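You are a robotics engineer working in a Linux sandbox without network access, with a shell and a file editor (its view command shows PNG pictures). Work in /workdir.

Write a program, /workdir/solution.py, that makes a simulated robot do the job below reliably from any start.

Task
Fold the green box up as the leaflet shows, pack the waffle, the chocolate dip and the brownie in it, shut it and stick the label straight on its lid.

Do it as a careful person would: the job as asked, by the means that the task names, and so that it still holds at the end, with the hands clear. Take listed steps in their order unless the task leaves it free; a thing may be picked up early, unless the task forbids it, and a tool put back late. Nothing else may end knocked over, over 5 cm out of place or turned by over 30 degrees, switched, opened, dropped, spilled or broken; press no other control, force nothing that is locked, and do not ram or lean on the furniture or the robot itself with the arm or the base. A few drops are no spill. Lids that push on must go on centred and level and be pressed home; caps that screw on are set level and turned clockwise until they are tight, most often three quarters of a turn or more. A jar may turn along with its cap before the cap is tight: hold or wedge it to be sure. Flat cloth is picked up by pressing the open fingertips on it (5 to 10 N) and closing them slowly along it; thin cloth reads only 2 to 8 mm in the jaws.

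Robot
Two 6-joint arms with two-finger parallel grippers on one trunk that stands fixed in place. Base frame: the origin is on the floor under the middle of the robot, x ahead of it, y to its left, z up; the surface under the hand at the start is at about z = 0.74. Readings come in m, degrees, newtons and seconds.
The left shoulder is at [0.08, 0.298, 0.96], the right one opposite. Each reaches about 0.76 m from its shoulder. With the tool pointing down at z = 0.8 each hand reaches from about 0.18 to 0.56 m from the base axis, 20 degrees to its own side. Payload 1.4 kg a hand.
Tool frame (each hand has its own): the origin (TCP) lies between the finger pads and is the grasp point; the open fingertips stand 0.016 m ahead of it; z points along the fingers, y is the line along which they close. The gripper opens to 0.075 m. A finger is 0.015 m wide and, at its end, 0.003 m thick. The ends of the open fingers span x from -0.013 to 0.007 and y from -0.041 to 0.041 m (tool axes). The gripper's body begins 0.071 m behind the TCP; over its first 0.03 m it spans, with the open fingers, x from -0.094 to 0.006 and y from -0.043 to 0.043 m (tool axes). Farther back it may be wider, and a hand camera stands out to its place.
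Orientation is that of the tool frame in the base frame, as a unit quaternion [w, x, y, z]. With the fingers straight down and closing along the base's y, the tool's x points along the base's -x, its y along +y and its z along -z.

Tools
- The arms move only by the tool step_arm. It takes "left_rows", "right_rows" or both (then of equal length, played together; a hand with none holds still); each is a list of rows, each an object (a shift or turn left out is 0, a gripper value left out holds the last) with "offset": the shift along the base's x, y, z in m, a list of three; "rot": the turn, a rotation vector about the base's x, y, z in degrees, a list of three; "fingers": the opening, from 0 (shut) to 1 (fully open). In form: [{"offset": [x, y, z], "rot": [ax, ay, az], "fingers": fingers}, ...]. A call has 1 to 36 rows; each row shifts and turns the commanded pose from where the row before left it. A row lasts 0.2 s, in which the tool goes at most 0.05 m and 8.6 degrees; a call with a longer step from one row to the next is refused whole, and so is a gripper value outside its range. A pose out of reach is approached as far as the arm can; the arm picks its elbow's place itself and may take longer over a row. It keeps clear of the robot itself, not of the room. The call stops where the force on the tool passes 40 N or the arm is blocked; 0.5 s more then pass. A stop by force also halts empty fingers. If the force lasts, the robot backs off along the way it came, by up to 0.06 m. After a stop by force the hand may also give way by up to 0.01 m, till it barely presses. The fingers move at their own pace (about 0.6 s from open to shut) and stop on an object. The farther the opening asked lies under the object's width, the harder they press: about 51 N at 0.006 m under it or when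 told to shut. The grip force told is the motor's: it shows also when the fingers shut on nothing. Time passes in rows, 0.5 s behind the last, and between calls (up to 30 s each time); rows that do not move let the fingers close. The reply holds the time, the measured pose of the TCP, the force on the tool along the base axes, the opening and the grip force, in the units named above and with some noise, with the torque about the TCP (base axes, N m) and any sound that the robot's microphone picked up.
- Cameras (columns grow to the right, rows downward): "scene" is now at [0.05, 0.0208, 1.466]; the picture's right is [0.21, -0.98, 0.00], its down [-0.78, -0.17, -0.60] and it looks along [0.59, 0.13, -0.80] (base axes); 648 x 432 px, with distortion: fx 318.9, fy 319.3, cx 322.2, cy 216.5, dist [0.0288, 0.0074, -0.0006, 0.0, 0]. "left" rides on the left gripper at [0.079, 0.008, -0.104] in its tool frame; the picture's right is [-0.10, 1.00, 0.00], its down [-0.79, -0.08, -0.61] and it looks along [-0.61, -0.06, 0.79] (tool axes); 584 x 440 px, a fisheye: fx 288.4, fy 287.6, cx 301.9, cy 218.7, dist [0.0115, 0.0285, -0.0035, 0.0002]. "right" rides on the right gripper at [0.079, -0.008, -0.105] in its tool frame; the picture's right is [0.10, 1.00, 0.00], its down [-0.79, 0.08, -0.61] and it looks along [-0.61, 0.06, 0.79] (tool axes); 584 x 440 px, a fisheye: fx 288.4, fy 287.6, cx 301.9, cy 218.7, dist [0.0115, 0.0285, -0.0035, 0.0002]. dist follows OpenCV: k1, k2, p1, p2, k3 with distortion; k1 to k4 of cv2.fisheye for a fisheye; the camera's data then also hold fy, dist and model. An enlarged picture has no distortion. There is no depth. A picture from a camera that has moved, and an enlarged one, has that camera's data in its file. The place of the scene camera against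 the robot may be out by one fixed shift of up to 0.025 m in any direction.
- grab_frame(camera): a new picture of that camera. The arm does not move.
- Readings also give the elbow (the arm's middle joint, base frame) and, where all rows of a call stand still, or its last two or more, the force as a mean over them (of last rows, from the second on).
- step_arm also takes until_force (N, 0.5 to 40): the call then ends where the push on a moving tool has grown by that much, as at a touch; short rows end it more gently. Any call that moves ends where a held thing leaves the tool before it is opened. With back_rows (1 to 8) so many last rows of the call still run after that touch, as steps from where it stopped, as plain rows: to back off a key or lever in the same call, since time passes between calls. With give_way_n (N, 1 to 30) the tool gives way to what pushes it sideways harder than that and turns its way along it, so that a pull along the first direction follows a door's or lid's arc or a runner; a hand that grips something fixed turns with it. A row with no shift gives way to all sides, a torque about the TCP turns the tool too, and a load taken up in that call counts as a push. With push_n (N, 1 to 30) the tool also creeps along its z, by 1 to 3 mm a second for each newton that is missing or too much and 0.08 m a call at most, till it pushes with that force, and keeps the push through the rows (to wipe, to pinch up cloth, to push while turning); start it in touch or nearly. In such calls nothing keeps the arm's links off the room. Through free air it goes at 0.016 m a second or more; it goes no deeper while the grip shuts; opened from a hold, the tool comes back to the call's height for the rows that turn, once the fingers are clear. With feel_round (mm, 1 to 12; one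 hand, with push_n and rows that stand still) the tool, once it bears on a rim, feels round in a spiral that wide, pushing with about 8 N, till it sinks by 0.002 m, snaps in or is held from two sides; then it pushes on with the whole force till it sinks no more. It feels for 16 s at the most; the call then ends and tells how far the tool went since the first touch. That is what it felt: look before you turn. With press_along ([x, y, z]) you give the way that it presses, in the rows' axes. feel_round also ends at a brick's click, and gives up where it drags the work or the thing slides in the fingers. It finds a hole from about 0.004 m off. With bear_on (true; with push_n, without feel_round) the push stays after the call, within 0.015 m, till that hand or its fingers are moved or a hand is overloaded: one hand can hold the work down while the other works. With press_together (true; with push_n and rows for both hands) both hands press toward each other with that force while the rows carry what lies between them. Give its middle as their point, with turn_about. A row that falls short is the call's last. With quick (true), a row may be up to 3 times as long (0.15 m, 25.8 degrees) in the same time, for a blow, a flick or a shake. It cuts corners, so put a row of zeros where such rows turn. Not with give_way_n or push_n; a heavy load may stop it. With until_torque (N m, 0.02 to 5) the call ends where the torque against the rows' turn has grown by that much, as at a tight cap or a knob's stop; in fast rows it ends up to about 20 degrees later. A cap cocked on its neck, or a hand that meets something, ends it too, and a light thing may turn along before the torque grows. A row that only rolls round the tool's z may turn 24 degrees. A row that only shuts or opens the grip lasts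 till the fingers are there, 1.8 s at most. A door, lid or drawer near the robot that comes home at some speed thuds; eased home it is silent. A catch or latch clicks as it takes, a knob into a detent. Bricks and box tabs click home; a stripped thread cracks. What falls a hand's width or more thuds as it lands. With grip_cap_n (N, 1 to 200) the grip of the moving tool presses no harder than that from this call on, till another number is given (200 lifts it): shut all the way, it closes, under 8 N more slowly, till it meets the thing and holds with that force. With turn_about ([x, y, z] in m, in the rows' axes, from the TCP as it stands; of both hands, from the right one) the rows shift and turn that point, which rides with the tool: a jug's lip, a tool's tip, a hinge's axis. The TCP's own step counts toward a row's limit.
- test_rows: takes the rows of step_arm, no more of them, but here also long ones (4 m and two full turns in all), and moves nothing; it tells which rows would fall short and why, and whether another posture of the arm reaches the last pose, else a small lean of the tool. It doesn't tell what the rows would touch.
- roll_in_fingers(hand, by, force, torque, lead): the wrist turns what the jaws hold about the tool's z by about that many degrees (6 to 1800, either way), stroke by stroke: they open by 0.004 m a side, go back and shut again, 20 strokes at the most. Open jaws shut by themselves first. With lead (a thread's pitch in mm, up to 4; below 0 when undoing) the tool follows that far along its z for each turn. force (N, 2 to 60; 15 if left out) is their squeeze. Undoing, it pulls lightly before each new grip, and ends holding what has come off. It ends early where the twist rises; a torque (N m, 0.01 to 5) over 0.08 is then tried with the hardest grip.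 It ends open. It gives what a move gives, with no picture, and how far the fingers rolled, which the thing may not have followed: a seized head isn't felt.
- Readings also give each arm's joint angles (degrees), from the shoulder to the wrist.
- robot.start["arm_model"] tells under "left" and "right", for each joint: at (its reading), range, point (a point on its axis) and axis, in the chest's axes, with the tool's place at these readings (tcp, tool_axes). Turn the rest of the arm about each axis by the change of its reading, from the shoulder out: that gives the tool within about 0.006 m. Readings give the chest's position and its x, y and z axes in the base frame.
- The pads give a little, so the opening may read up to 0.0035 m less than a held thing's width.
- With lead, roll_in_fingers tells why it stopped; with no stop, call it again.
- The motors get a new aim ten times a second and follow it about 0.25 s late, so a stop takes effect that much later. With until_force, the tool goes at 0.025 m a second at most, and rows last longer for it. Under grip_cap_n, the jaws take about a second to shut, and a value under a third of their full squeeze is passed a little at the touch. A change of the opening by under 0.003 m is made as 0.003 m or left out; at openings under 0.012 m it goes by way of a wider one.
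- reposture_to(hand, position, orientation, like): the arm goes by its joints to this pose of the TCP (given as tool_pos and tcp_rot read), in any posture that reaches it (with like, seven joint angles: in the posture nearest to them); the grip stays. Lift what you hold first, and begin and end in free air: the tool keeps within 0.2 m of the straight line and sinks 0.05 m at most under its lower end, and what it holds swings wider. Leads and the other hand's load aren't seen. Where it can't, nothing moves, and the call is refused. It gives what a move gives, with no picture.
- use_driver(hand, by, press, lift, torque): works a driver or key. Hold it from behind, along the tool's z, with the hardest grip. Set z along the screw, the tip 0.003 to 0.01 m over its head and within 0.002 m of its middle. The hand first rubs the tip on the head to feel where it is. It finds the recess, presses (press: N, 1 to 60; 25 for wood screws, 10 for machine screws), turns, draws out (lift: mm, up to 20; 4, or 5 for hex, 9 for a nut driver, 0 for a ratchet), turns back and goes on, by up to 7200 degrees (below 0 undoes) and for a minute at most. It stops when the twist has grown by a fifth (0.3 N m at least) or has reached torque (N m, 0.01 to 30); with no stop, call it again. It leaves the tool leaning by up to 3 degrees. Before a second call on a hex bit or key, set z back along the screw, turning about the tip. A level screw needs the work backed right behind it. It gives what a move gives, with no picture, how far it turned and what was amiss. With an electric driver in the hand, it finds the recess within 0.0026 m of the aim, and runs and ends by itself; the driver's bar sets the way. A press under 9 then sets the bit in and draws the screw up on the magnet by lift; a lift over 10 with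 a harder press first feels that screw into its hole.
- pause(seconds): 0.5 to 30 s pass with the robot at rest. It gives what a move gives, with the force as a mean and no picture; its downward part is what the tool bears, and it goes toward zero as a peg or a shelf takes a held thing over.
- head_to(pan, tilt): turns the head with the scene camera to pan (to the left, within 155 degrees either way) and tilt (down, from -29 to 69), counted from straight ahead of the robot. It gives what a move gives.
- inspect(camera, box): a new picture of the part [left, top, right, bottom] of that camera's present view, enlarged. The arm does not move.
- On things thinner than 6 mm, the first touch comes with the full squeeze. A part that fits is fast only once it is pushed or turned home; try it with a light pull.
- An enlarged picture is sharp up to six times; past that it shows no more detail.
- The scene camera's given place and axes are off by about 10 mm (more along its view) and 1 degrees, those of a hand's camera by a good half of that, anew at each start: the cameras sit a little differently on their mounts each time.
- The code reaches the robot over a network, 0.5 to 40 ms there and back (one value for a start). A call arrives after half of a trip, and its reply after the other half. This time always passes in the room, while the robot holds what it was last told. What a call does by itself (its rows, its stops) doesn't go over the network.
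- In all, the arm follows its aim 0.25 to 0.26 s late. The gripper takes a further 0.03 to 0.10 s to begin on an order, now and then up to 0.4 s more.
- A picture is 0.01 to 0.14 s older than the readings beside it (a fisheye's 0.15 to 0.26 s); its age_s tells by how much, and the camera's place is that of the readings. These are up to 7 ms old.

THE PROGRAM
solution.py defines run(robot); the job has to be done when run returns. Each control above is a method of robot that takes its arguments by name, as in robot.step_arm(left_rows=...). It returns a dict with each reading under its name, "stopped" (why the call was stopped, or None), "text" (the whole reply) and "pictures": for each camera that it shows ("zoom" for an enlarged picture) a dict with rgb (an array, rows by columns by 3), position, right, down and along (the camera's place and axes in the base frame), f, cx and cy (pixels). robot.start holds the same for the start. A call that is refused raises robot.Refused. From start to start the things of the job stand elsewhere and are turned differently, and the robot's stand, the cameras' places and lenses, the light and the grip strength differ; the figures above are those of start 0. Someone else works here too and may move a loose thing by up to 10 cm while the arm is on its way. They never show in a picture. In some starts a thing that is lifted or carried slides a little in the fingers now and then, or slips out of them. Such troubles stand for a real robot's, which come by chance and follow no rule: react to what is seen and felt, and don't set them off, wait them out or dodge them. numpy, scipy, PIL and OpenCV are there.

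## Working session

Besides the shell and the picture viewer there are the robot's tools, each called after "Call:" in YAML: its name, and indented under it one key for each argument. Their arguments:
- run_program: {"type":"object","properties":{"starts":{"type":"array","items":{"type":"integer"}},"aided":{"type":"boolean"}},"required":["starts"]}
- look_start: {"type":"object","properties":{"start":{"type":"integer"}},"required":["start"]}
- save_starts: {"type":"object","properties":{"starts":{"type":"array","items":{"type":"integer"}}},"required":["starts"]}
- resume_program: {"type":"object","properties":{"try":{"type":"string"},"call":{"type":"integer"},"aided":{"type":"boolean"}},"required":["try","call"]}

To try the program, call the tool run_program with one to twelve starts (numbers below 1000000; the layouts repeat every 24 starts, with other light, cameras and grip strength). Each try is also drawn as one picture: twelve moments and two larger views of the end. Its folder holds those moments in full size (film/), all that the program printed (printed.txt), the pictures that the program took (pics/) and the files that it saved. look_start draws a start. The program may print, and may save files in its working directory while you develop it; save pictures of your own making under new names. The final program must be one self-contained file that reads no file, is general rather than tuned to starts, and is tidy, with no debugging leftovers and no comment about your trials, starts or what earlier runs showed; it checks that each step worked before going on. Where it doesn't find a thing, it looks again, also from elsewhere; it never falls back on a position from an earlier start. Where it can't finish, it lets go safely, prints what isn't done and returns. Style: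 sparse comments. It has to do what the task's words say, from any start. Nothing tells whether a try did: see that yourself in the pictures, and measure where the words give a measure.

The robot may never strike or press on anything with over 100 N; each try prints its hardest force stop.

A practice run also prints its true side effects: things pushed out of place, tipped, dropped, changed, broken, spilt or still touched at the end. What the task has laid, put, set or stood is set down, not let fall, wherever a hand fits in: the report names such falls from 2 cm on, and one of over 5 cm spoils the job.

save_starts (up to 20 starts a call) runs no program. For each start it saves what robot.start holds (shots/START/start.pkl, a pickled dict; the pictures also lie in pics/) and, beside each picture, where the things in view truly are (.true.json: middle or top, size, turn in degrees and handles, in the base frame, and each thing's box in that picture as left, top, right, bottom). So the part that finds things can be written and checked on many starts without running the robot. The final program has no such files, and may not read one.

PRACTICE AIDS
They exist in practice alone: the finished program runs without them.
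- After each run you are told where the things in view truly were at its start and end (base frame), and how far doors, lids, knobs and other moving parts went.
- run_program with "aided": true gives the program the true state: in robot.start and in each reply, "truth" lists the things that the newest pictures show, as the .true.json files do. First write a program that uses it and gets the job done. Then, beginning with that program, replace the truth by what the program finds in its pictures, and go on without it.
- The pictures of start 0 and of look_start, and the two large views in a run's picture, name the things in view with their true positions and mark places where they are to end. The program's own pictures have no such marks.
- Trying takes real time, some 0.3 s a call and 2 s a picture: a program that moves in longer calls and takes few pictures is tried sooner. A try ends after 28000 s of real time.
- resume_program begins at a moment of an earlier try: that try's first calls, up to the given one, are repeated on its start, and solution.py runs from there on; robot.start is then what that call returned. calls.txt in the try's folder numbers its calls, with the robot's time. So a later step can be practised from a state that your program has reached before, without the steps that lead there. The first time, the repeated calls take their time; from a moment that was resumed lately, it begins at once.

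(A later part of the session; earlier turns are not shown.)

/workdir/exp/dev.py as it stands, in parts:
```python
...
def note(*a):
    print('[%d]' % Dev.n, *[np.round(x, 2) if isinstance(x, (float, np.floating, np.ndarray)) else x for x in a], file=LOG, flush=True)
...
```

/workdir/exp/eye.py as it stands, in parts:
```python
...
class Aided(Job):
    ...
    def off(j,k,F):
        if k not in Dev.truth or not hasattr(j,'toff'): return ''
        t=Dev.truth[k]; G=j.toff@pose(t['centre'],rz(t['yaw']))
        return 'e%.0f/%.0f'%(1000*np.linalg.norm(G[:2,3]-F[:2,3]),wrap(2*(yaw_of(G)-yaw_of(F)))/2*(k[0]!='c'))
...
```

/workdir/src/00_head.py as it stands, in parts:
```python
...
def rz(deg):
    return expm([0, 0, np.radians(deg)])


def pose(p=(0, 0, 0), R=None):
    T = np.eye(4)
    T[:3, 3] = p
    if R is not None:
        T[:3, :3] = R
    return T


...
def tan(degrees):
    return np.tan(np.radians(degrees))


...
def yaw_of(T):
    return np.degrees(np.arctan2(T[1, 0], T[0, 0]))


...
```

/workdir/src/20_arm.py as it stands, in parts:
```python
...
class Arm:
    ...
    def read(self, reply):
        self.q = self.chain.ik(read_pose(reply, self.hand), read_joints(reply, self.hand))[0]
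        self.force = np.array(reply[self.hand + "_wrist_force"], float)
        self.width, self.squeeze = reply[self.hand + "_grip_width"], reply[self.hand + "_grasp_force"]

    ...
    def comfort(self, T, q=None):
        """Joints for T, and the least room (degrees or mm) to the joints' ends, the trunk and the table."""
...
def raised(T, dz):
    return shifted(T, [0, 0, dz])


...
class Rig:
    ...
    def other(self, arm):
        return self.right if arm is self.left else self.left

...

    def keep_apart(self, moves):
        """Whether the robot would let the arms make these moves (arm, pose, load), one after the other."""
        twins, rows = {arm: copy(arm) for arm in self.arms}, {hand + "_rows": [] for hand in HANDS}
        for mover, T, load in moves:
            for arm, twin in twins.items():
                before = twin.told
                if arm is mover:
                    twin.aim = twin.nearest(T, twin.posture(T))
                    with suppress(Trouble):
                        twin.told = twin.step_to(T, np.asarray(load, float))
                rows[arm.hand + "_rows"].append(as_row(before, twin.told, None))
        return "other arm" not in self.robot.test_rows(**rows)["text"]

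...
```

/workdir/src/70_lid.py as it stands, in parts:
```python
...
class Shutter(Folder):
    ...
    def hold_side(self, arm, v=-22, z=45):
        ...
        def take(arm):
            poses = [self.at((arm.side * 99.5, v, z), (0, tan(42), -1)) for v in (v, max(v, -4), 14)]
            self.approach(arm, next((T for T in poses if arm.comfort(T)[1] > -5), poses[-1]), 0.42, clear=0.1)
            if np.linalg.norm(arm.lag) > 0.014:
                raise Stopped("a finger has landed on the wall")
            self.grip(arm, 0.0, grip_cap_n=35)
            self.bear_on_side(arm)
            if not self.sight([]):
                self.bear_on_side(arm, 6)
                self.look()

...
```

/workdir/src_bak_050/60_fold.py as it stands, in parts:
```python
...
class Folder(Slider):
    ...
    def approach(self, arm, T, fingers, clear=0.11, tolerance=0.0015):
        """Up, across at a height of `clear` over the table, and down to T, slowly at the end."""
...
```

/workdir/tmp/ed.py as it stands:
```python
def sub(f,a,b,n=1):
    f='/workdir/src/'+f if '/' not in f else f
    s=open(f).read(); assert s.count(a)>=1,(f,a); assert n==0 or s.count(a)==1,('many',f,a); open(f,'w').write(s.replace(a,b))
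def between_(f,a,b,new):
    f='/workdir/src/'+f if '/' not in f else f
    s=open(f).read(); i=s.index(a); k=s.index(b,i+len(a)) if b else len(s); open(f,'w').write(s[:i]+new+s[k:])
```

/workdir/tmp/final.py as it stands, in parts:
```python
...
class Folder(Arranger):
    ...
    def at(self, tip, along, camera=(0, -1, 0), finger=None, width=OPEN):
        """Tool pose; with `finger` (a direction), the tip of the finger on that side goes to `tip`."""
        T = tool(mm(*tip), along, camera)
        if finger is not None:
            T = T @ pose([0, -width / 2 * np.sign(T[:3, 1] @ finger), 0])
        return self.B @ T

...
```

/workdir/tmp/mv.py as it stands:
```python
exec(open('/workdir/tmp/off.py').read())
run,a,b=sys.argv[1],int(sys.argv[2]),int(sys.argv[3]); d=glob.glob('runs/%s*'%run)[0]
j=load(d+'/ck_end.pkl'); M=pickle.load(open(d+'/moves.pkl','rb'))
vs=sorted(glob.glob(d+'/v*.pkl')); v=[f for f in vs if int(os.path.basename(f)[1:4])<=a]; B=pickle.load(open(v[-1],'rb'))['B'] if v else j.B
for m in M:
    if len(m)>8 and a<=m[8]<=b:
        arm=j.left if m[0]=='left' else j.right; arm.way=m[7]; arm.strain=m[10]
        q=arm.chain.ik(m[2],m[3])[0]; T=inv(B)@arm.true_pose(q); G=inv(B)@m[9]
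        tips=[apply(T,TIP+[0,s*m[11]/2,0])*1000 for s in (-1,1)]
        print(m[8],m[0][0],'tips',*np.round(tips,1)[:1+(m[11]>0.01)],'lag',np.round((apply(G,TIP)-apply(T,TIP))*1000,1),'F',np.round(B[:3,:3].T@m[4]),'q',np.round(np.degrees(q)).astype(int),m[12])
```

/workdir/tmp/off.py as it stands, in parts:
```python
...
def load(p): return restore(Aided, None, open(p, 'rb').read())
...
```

```bash
cd /workdir && python3 tmp/mv.py 087_start92 556 572 | cut -c1-200; grep -n "^\[5[5-7][0-9]\]" runs/087_start92/log.txt | cut -c1-200 | head -30
```

```text
556 l tips [-420.8 -156.2  225.6] [-447.8 -171.   225.2] lag [ 1.5 -5.3  2.9] F [ 1. -1. -1.] q [-42   6  98  78  87 -20]  oF3
558 r tips [120.3 -25.   40.4] [ 89.2 -24.7  40.1] lag [-3.9  1.1  4.8] F [-0. -0.  1.] q [ 50  21 132  -4 123  43]  oF3
559 r tips [118.3 -23.5  42.2] [ 87.2 -22.9  42.3] lag [-1.9 -0.5  2.7] F [ 1.  0. -2.] q [ 50  21 131  -4 123  44]  oF3
560 r tips [116.9 -23.4  45.5] [ 85.8 -22.8  45.7] lag [-0.5 -0.7 -0.6] F [ 0.  1. -2.] q [ 50  21 131  -4 123  44]  oF3
561 r tips [106.  -23.2  45.7] lag [-0.6 -0.7 -0.7] F [1. 0. 0.] q [ 50  21 131  -3 123  44] iR=93 oF3
562 r tips [106.  -23.3  45.8] lag [-0.6 -0.6 -0.8] F [0. 1. 0.] q [ 50  21 131  -3 123  44]  oF3
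563 r tips [101.4 -22.1  47.3] lag [ 4.6 -1.2 -1.6] F [-1. -0. 11.] q [ 50  21 131  -3 122  44]  oF3
564 r tips [101.4 -22.1  47.3] lag [ 4.6 -1.2 -1.6] F [-1.  1. 11.] q [ 50  21 131  -3 122  44]  oF3
565 r tips [101.4 -22.1  47.3] lag [ 4.6 -1.2 -1.6] F [-1.  1. 12.] q [ 50  21 131  -3 122  44]  oF3
566 r tips [101.4 -22.   47.3] lag [ 4.6 -1.3 -1.5] F [-1.  0. 10.] q [ 50  21 131  -4 122  44]  oF3
567 r tips [101.4 -22.   47.3] lag [ 4.6 -1.3 -1.5] F [-1.  1. 12.] q [ 50  21 131  -4 122  44]  oF3
568 r tips [101.4 -22.   47.3] lag [ 4.6 -1.3 -1.5] F [-1. -1. 12.] q [ 50  21 131  -4 122  44]  oF3
569 r tips [101.4 -22.   47.3] lag [ 4.6 -1.3 -1.5] F [ 1. -0. 10.] q [ 50  21 131  -4 122  44]  oF3
570 r tips [101.5 -22.   47.3] lag [ 4.5 -1.3 -1.5] F [-0. -0. 12.] q [ 50  21 131  -4 122  44]  oF2
571 r tips [101.5 -22.   47.2] lag [ 4.5 -1.3 -1.5] F [-1. -1. 11.] q [ 50  21 131  -4 122  44]  oF2
572 r tips [105.6 -24.1  44.9] lag [-0.6 -2.3 -1.9] F [ 0. -1.  4.] q [ 50  21 131  -4 123  44]  oF2
154:[552] look wingR [389, 33] -92  lid=3 wR=95  560/135 
155:[557] look  [388, 30] -93  wR=95  939/224 
156:[563] TEXT right r3 meet the robot's body; 0.01 m and 2.0
157:[564] TEXT right r1 meet the robot's body; 0.032 m and 7.0
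158:[565] TEXT right r1 meet the robot's body; 0.028 m and 6.0
159:[566] TEXT right r1 meet the robot's body; 0.028 m and 6.0
160:[567] TEXT right r1 meet the robot's body; 0.028 m and 6.0
161:[568] TEXT right r1 meet the robot's body; 0.029 m and 6.0
162:[569] TEXT right r1 meet the robot's body; 0.028 m and 6.0
163:[570] TEXT right r1 meet the robot's body; 0.028 m and 6.0
164:[571] TEXT right r1 meet the robot's body; 0.028 m and 6.0
165:[571] TROUBLE the arms can't follow a path ['experiment', 'fold_wings', 'until', 'hold_side', 'play', 'send', 'send', 'send', 'send']
166:[574] TEXT right r2 meet the robot's body; 0.025 m and 0.0
167:[575] TEXT right r1 meet the robot's body; 0.031 m and 1.0
168:[576] TEXT right r1 meet the robot's body; 0.03 m and 1.0
169:[577] TEXT right r1 meet the robot's body; 0.028 m and 1.0
170:[578] TEXT right r1 meet the robot's body; 0.031 m and 1.0
171:[579] TEXT right r1 meet the robot's body; 0.03 m and 1.0
```

```bash
cd /workdir && cat src/75_label.py
```

```text
# ---------------------------------------------------------------- the label

STICK_AT = pose([0.02, 0, LID_TOP])
FINGER_BACKS = np.array([(x, s * (3 + b / 4), 16 - b) for s in (-1, 1) for b in range(0, 88, 6) for x in (7, -1 - 0.9 * b)]
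                        + [(x, s * 43, z) for s in (-1, 1) for x in range(-94, 7, 20) for z in (-71, -101)]) / 1000
# The robot keeps its arms farther apart than their shapes ask for, except at the fingertips.
HULL_BERTH = np.r_[np.where(HULL[:, 2] > -0.03, -0.012, 0.014), [0.014] * 6]


def nip(style, v, z):
    """Jaws across the label's faces: tilted about its width by one angle, and turned in that plane by the other."""
    tilt, turn, side = style
    along = rx(-tilt) @ rz(turn) @ [0, 1, 0]
    return tool(mm(turn / 6, v, z), along, side * np.cross(rx(-tilt)[:, 2], along))


def laying_height(style):
    """How near the lid the fingertips can come before another part of the hand meets the box, in mm."""
    P = apply(STICK_AT @ nip(style, -26, 0), FINGER_BACKS)
    over = (np.abs(P[:, 0]) < 0.11) & (np.abs(P[:, 1]) < 0.068)
    return max(20, 1000 * (LID_TOP - P[over, 2].min()) + 4)


def fits_feeder(style):
    """Whether the open jaws come to the label with one finger over it and one under it, clear of the feeder."""
    for back in (0, 10, 20, 30):
        T = nip(style, -33, 2) @ pose(mm(0, 0, -back))
        for s in (-1, 1):
            P = apply(T, (FINGER + [0, 0.021, 0]) * [1, s, 1])
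            if (((distance(np.eye(4), LABEL + 0.004, P) < 0) & (np.sign(s * T[2, 1]) * P[:, 2] < 0.003)).any()
                    or ((distance(inv(LABEL_ON_FEEDER), FEEDER + 0.008, P) < 0) & (P[:, 2] < 0.005)).any()):
                return False
    return True


class Labeller(Shutter):
    def label_plans(self, B):
        """A rating, an arm, its pinch at the feeder, the like pinch on a box at B, and the other hand's poses; the best first."""
        box, pinnings = cKDTree(box_points(B, SHUT)), {arm: self.pinnings(self.other(arm), B) for arm in self.arms}

        def taking(arm, style):
            T = self.label @ nip(style, -33, 2)
            least = 12 if fits_feeder(style) else -1000
            for T in (T, T @ pose(mm(0, 0, -30)), self.label @ nip(style, -10, 75)):
                if least > -4:
                    q, ease = arm.comfort(T)
                    least = min(least, ease, 1000 * arm.room(q, box).min() - 14)
            return least - 0.4 * abs(style[0] - 35) if least > -4 else -1000

        def laying(arm, style):
            low, least, joints = laying_height(style), 12, []
            for place in ((-12, 70), (-26, low), (-62, low + 6)):
                q, ease = arm.comfort(B @ STICK_AT @ nip(style, *place))
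                least, joints = min(least, ease), joints + [q]
                if least < -4:
                    return -1000, []
            spare, pins = self.pinning(arm, joints[1:], pinnings[arm])
            return least + min(spare, 5) - 0.6 * low - 0.7 * abs(style[0] - 38), pins

        plans = []
        for arm, turn, side in product(self.arms, range(-75, 76, 15), (1, -1)):
            ease, take = max((taking(arm, style), style) for tilt in (20, 30, 40, 50, 60) for style in [(tilt, turn, side)])
            if ease > -500:
                rating, pins, lay = max(((*laying(arm, style), style) for tilt in (35, 42, 50, 60) for style in [(tilt, turn, side)]),
                                        key=lambda r: r[0])
                plans.append((rating + ease, arm, take, lay, pins))
        return [plan for plan in sorted(plans, key=lambda plan: -plan[0]) if plan[0] > -500]

    def nudge(self, arm):
        """Turns the shut box by some 12 degrees, with a push on this arm's end of its front wall."""
        def tip(v):
            return self.at((arm.side * 80, v, 32), (-arm.side * 0.2, tan(25), -1), (arm.side, 0, 0))

        self.approach(arm, tip(-84), 0.0, tolerance=0.003)
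        self.go({arm: tip(-36)}, step=0.005, loads={arm: self.force(0, 1.5, 0)})
        self.go({arm: [tip(-60), raised(tip(-70), 0.07)]}, step=0.012, loads={arm: np.zeros(3)})

    def peel_label(self, arm, style):
        ready = nip(style, -33, 2) @ pose(mm(0, 0, -30))
        up = np.clip(0.09 - (ready @ arm.mount)[2, 3], 0.01, 0.11)
        self.approach(arm, raised(self.label @ ready, up), 0.56, clear=0.12, tolerance=None)
        if not self.look_at_label(arm) and self.attempt % 2 == 0:
            raise Trouble("the label is not where it was seen")
        self.go({arm: self.label @ ready}, step=0.012, tolerance=0.003)
        self.go({arm: self.label @ nip(style, -33, 2)}, step=0.006, tolerance=0.001)
        if np.linalg.norm(arm.lag) > 0.006:
            raise Stopped("the jaws don't get to the label")
        self.grip(arm, 0.0, grip_cap_n=20)
        self.go({arm: [self.label @ nip(style, v, z) for v, z in ((-31, 12), (-26, 25), (-18, 45), (-10, 75))]}, step=0.006)
        if self.look_at_label(arm):
            raise Trouble("the label has stayed on the feeder")

    def pinnings(self, arm, B):
        """Poses in which this arm's fingertips can press on the label's far half, with its hull there and just above."""
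        poses = [B @ STICK_AT @ tool(mm(arm.side * 6, 29, 0), (-arm.side * out, ahead, -1), camera) for out in (0.3, 0.6, 0.9, 1.3)
                 for ahead in (-0.6, -0.3, 0, 0.3) for camera in ((0, -1, 0), (arm.side, -1, 0), (arm.side, 0, 0), (-arm.side, -1, 0))]
        return [(T, [arm.hull(q), arm.hull(arm.solve(raised(T, 0.04), q)[0])]) for T in poses for q, ease in [arm.comfort(T)] if ease > 4]

    def pinning(self, arm, joints, choices):
        """The pinnings that stay farthest from the arm that lays the label, and the best one's room to spare (mm)."""
        hulls = [arm.hull(q) for q in joints]

        def spare(others):
            return 1000 * min((np.linalg.norm(a[:, None] - b, axis=-1) - (ra + HULL_BERTH)[:, None] - rb - HULL_BERTH).min()
                              for a, ra in hulls for b, rb in others)

        rated = sorted(((spare(others), T) for T, others in choices), key=lambda c: 10 * c[1][2, 2] - min(c[0], 15))
        return rated[0][0] if rated else -1000, [T for _, T in rated[:24:2]]

    def lay_label(self, arm, style, pins):
        """Touches the far end down and unrolls the label; the other hand pins it while the fingers are drawn off its glue."""
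        low, F, other = laying_height(style), self.B @ STICK_AT, self.other(arm)
        free = 0.078 * np.array(polar(style[0] + 5, 1000))

        def tip(z):
            return F @ nip(style, np.interp(z, [10, free[1] - 10, free[1]], [-33, 38 - free[0], 45 - free[0]]), z)

        self.approach(arm, tip(free[1] + 12), None, clear=0.12, tolerance=0.001)
        self.trace("over", arm)
        self.go({arm: [tip(z) for z in np.linspace(free[1], low, 6)]}, step=0.004, tolerance=0.001)
        self.trace("laid", arm)
        off = F @ nip(style, -62, low + 6)
        allowed = (T for T in pins if self.keep_apart(
            [(other, raised(T, up), (0, 0, 0)) for up in (0.05, 0.02)] + [(other, shifted(T, self.force(0, -0.004, 0)), (0, 0, -8))]
            + [(arm, blend(tip(low), off, k), (0, 0, 0)) for k in (0, 0.5, 1)]))
        for T in islice(chain(allowed, pins), 3):
            note("pin", [P is T for P in pins].index(True))
            if self.trying(self.press_on, other, T):
                break
        self.trace("pinned", other)
        self.play({arm: [raised(tip(low), 0.003)] * 3}, 0.13, grip_cap_n=200)
        self.go({arm: off}, step=0.004)
        self.trace("off", arm)
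        self.let_go(other, 0.025)
        self.go({other: shifted(other.goal, self.force(other.side * 0.08, 0, 0.02))})

    def press_on(self, arm, T):
        self.approach(arm, raised(T, 0.004), 0.0, clear=LID_TOP + 0.03, tolerance=None)
        self.go({arm: T}, step=0.004, loads={arm: [0, 0, -3]})
        self.bear({arm: [0, 0, -7]}, 3)
        if np.linalg.norm(arm.lag) > 0.015:
            raise Stopped("the fingertips don't get to the label")

    def rub_label(self, arm):
        for u, v in ((0, 30), (0, 0), (-15, -33), (15, -33)):
            self.press_on(arm, self.label @ tool(mm(u, v, 0), (-0.3, 0.15, -1), (0, -1, 0)))
            self.let_go(arm, 0.025)
```

```bash
cd /workdir && cat > tmp/t1.py <<'P'
exec(open('/workdir/tmp/off.py').read())
j=load('runs/087_start92/ck_pack_food.pkl')
for B in [j.B, j.last_place, j.packing_place, pose([.388,.03,j.B[2,3]],rz(-93)), pose([.41,.03,j.B[2,3]],rz(-93)), pose([.422,.12,j.B[2,3]],rz(-80))]:
    j.B=B
    print(np.round(B[:2,3],3), round(yaw_of(B)), [[round(a.comfort(j.at((a.side*99.5,v,45),(0,tan(42),-1)))[1]) for v in (-22,-4,14)] for a in j.arms])
P
OMP_NUM_THREADS=1 python3 tmp/t1.py
```

```text
[0.5 0. ] -68 [[31, 33, 36], [35, 40, 46]]
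[0.4 0. ] -90 [[19, 23, 27], [25, 28, 32]]
[0.5 0. ] -66 [[32, 34, 36], [37, 43, 48]]
[0.4 0. ] -93 [[8, 12, 15], [19, 22, 24]]
[0.4 0. ] -93 [[12, 16, 20], [23, 25, 28]]
[0.4 0.1] -80 [[3, 7, 10], [41, 45, 50]]
```

```bash
cd /workdir && cat > tmp/e1.py <<'P'
exec(open('/workdir/tmp/ed.py').read())
sub('src/20_arm.py','''    def keep_apart(self, moves):
        """Whether the robot would let the arms make these moves (arm, pose, load), one after the other."""''','''    def allowed(self, moves):
        """Whether the robot finds room between its own parts for these moves (arm, pose, load), one after the other."""''')
sub('src/20_arm.py','''        return "other arm" not in self.robot.test_rows(**rows)["text"]''','''        text = self.robot.test_rows(**rows)["text"]
        if "would" in text: note("tested", text[:300].replace("\\n", " "))
        return "other arm" not in text and "robot's body" not in text''')
sub('src/75_label.py','if self.keep_apart(','if self.allowed(')
sub('src/70_lid.py','''            poses = [self.at((arm.side * 99.5, v, z), (0, tan(42), -1)) for v in (v, max(v, -4), 14)]
            self.approach(arm, next((T for T in poses if arm.comfort(T)[1] > -5), poses[-1]), 0.42, clear=0.1)''','''            poses = [self.at((arm.side * 99.5, v, z), (0, tan(lean), -1)) for v, lean in ((v, 42), (max(v, -4), 42), (max(v, -4), 32))]
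            T = next((T for T in poses[:-1] if self.allowed([(arm, raised(T, 0.08), (0, 0, 0)), (arm, T, (0, 0, -18))])), poses[-1])
            note("hold", arm.hand, [P is T for P in poses].index(True))
            self.approach(arm, T, 0.42, clear=0.1)''')
P
python3 tmp/e1.py && grep -n "keep_apart" src/*.py; ./build.sh exp/eye.py; grep -n "def at" -A8 src/60_fold.py; grep -rn "test_rows" runs/0[0-7]*/*.txt exp/*.py 2>/dev/null | head -3
```

```text
built
6:    def at(self, tip, along, camera=(0, -1, 0), finger=None, width=OPEN):
7-        """Tool pose; with `finger` (a direction), the tip of the finger on that side goes to `tip`."""
8-        T = tool(mm(*tip), along, camera)
9-        if finger is not None:
10-            T = T @ pose([0, -width / 2 * np.sign(T[:3, 1] @ finger), 0])
11-        return self.B @ T
12-
13-    def on_panel(self, name, angles, tip, along, camera):
14-        return panel_poses(self.B, angles)[name] @ tool(mm(*tip), along, camera)
runs/003_start0/calls.txt:12:12 1.4 s test_rows
runs/025_start0/calls.txt:42:42 50.4 s test_rows
runs/025_start0/calls.txt:43:43 50.5 s test_rows
```

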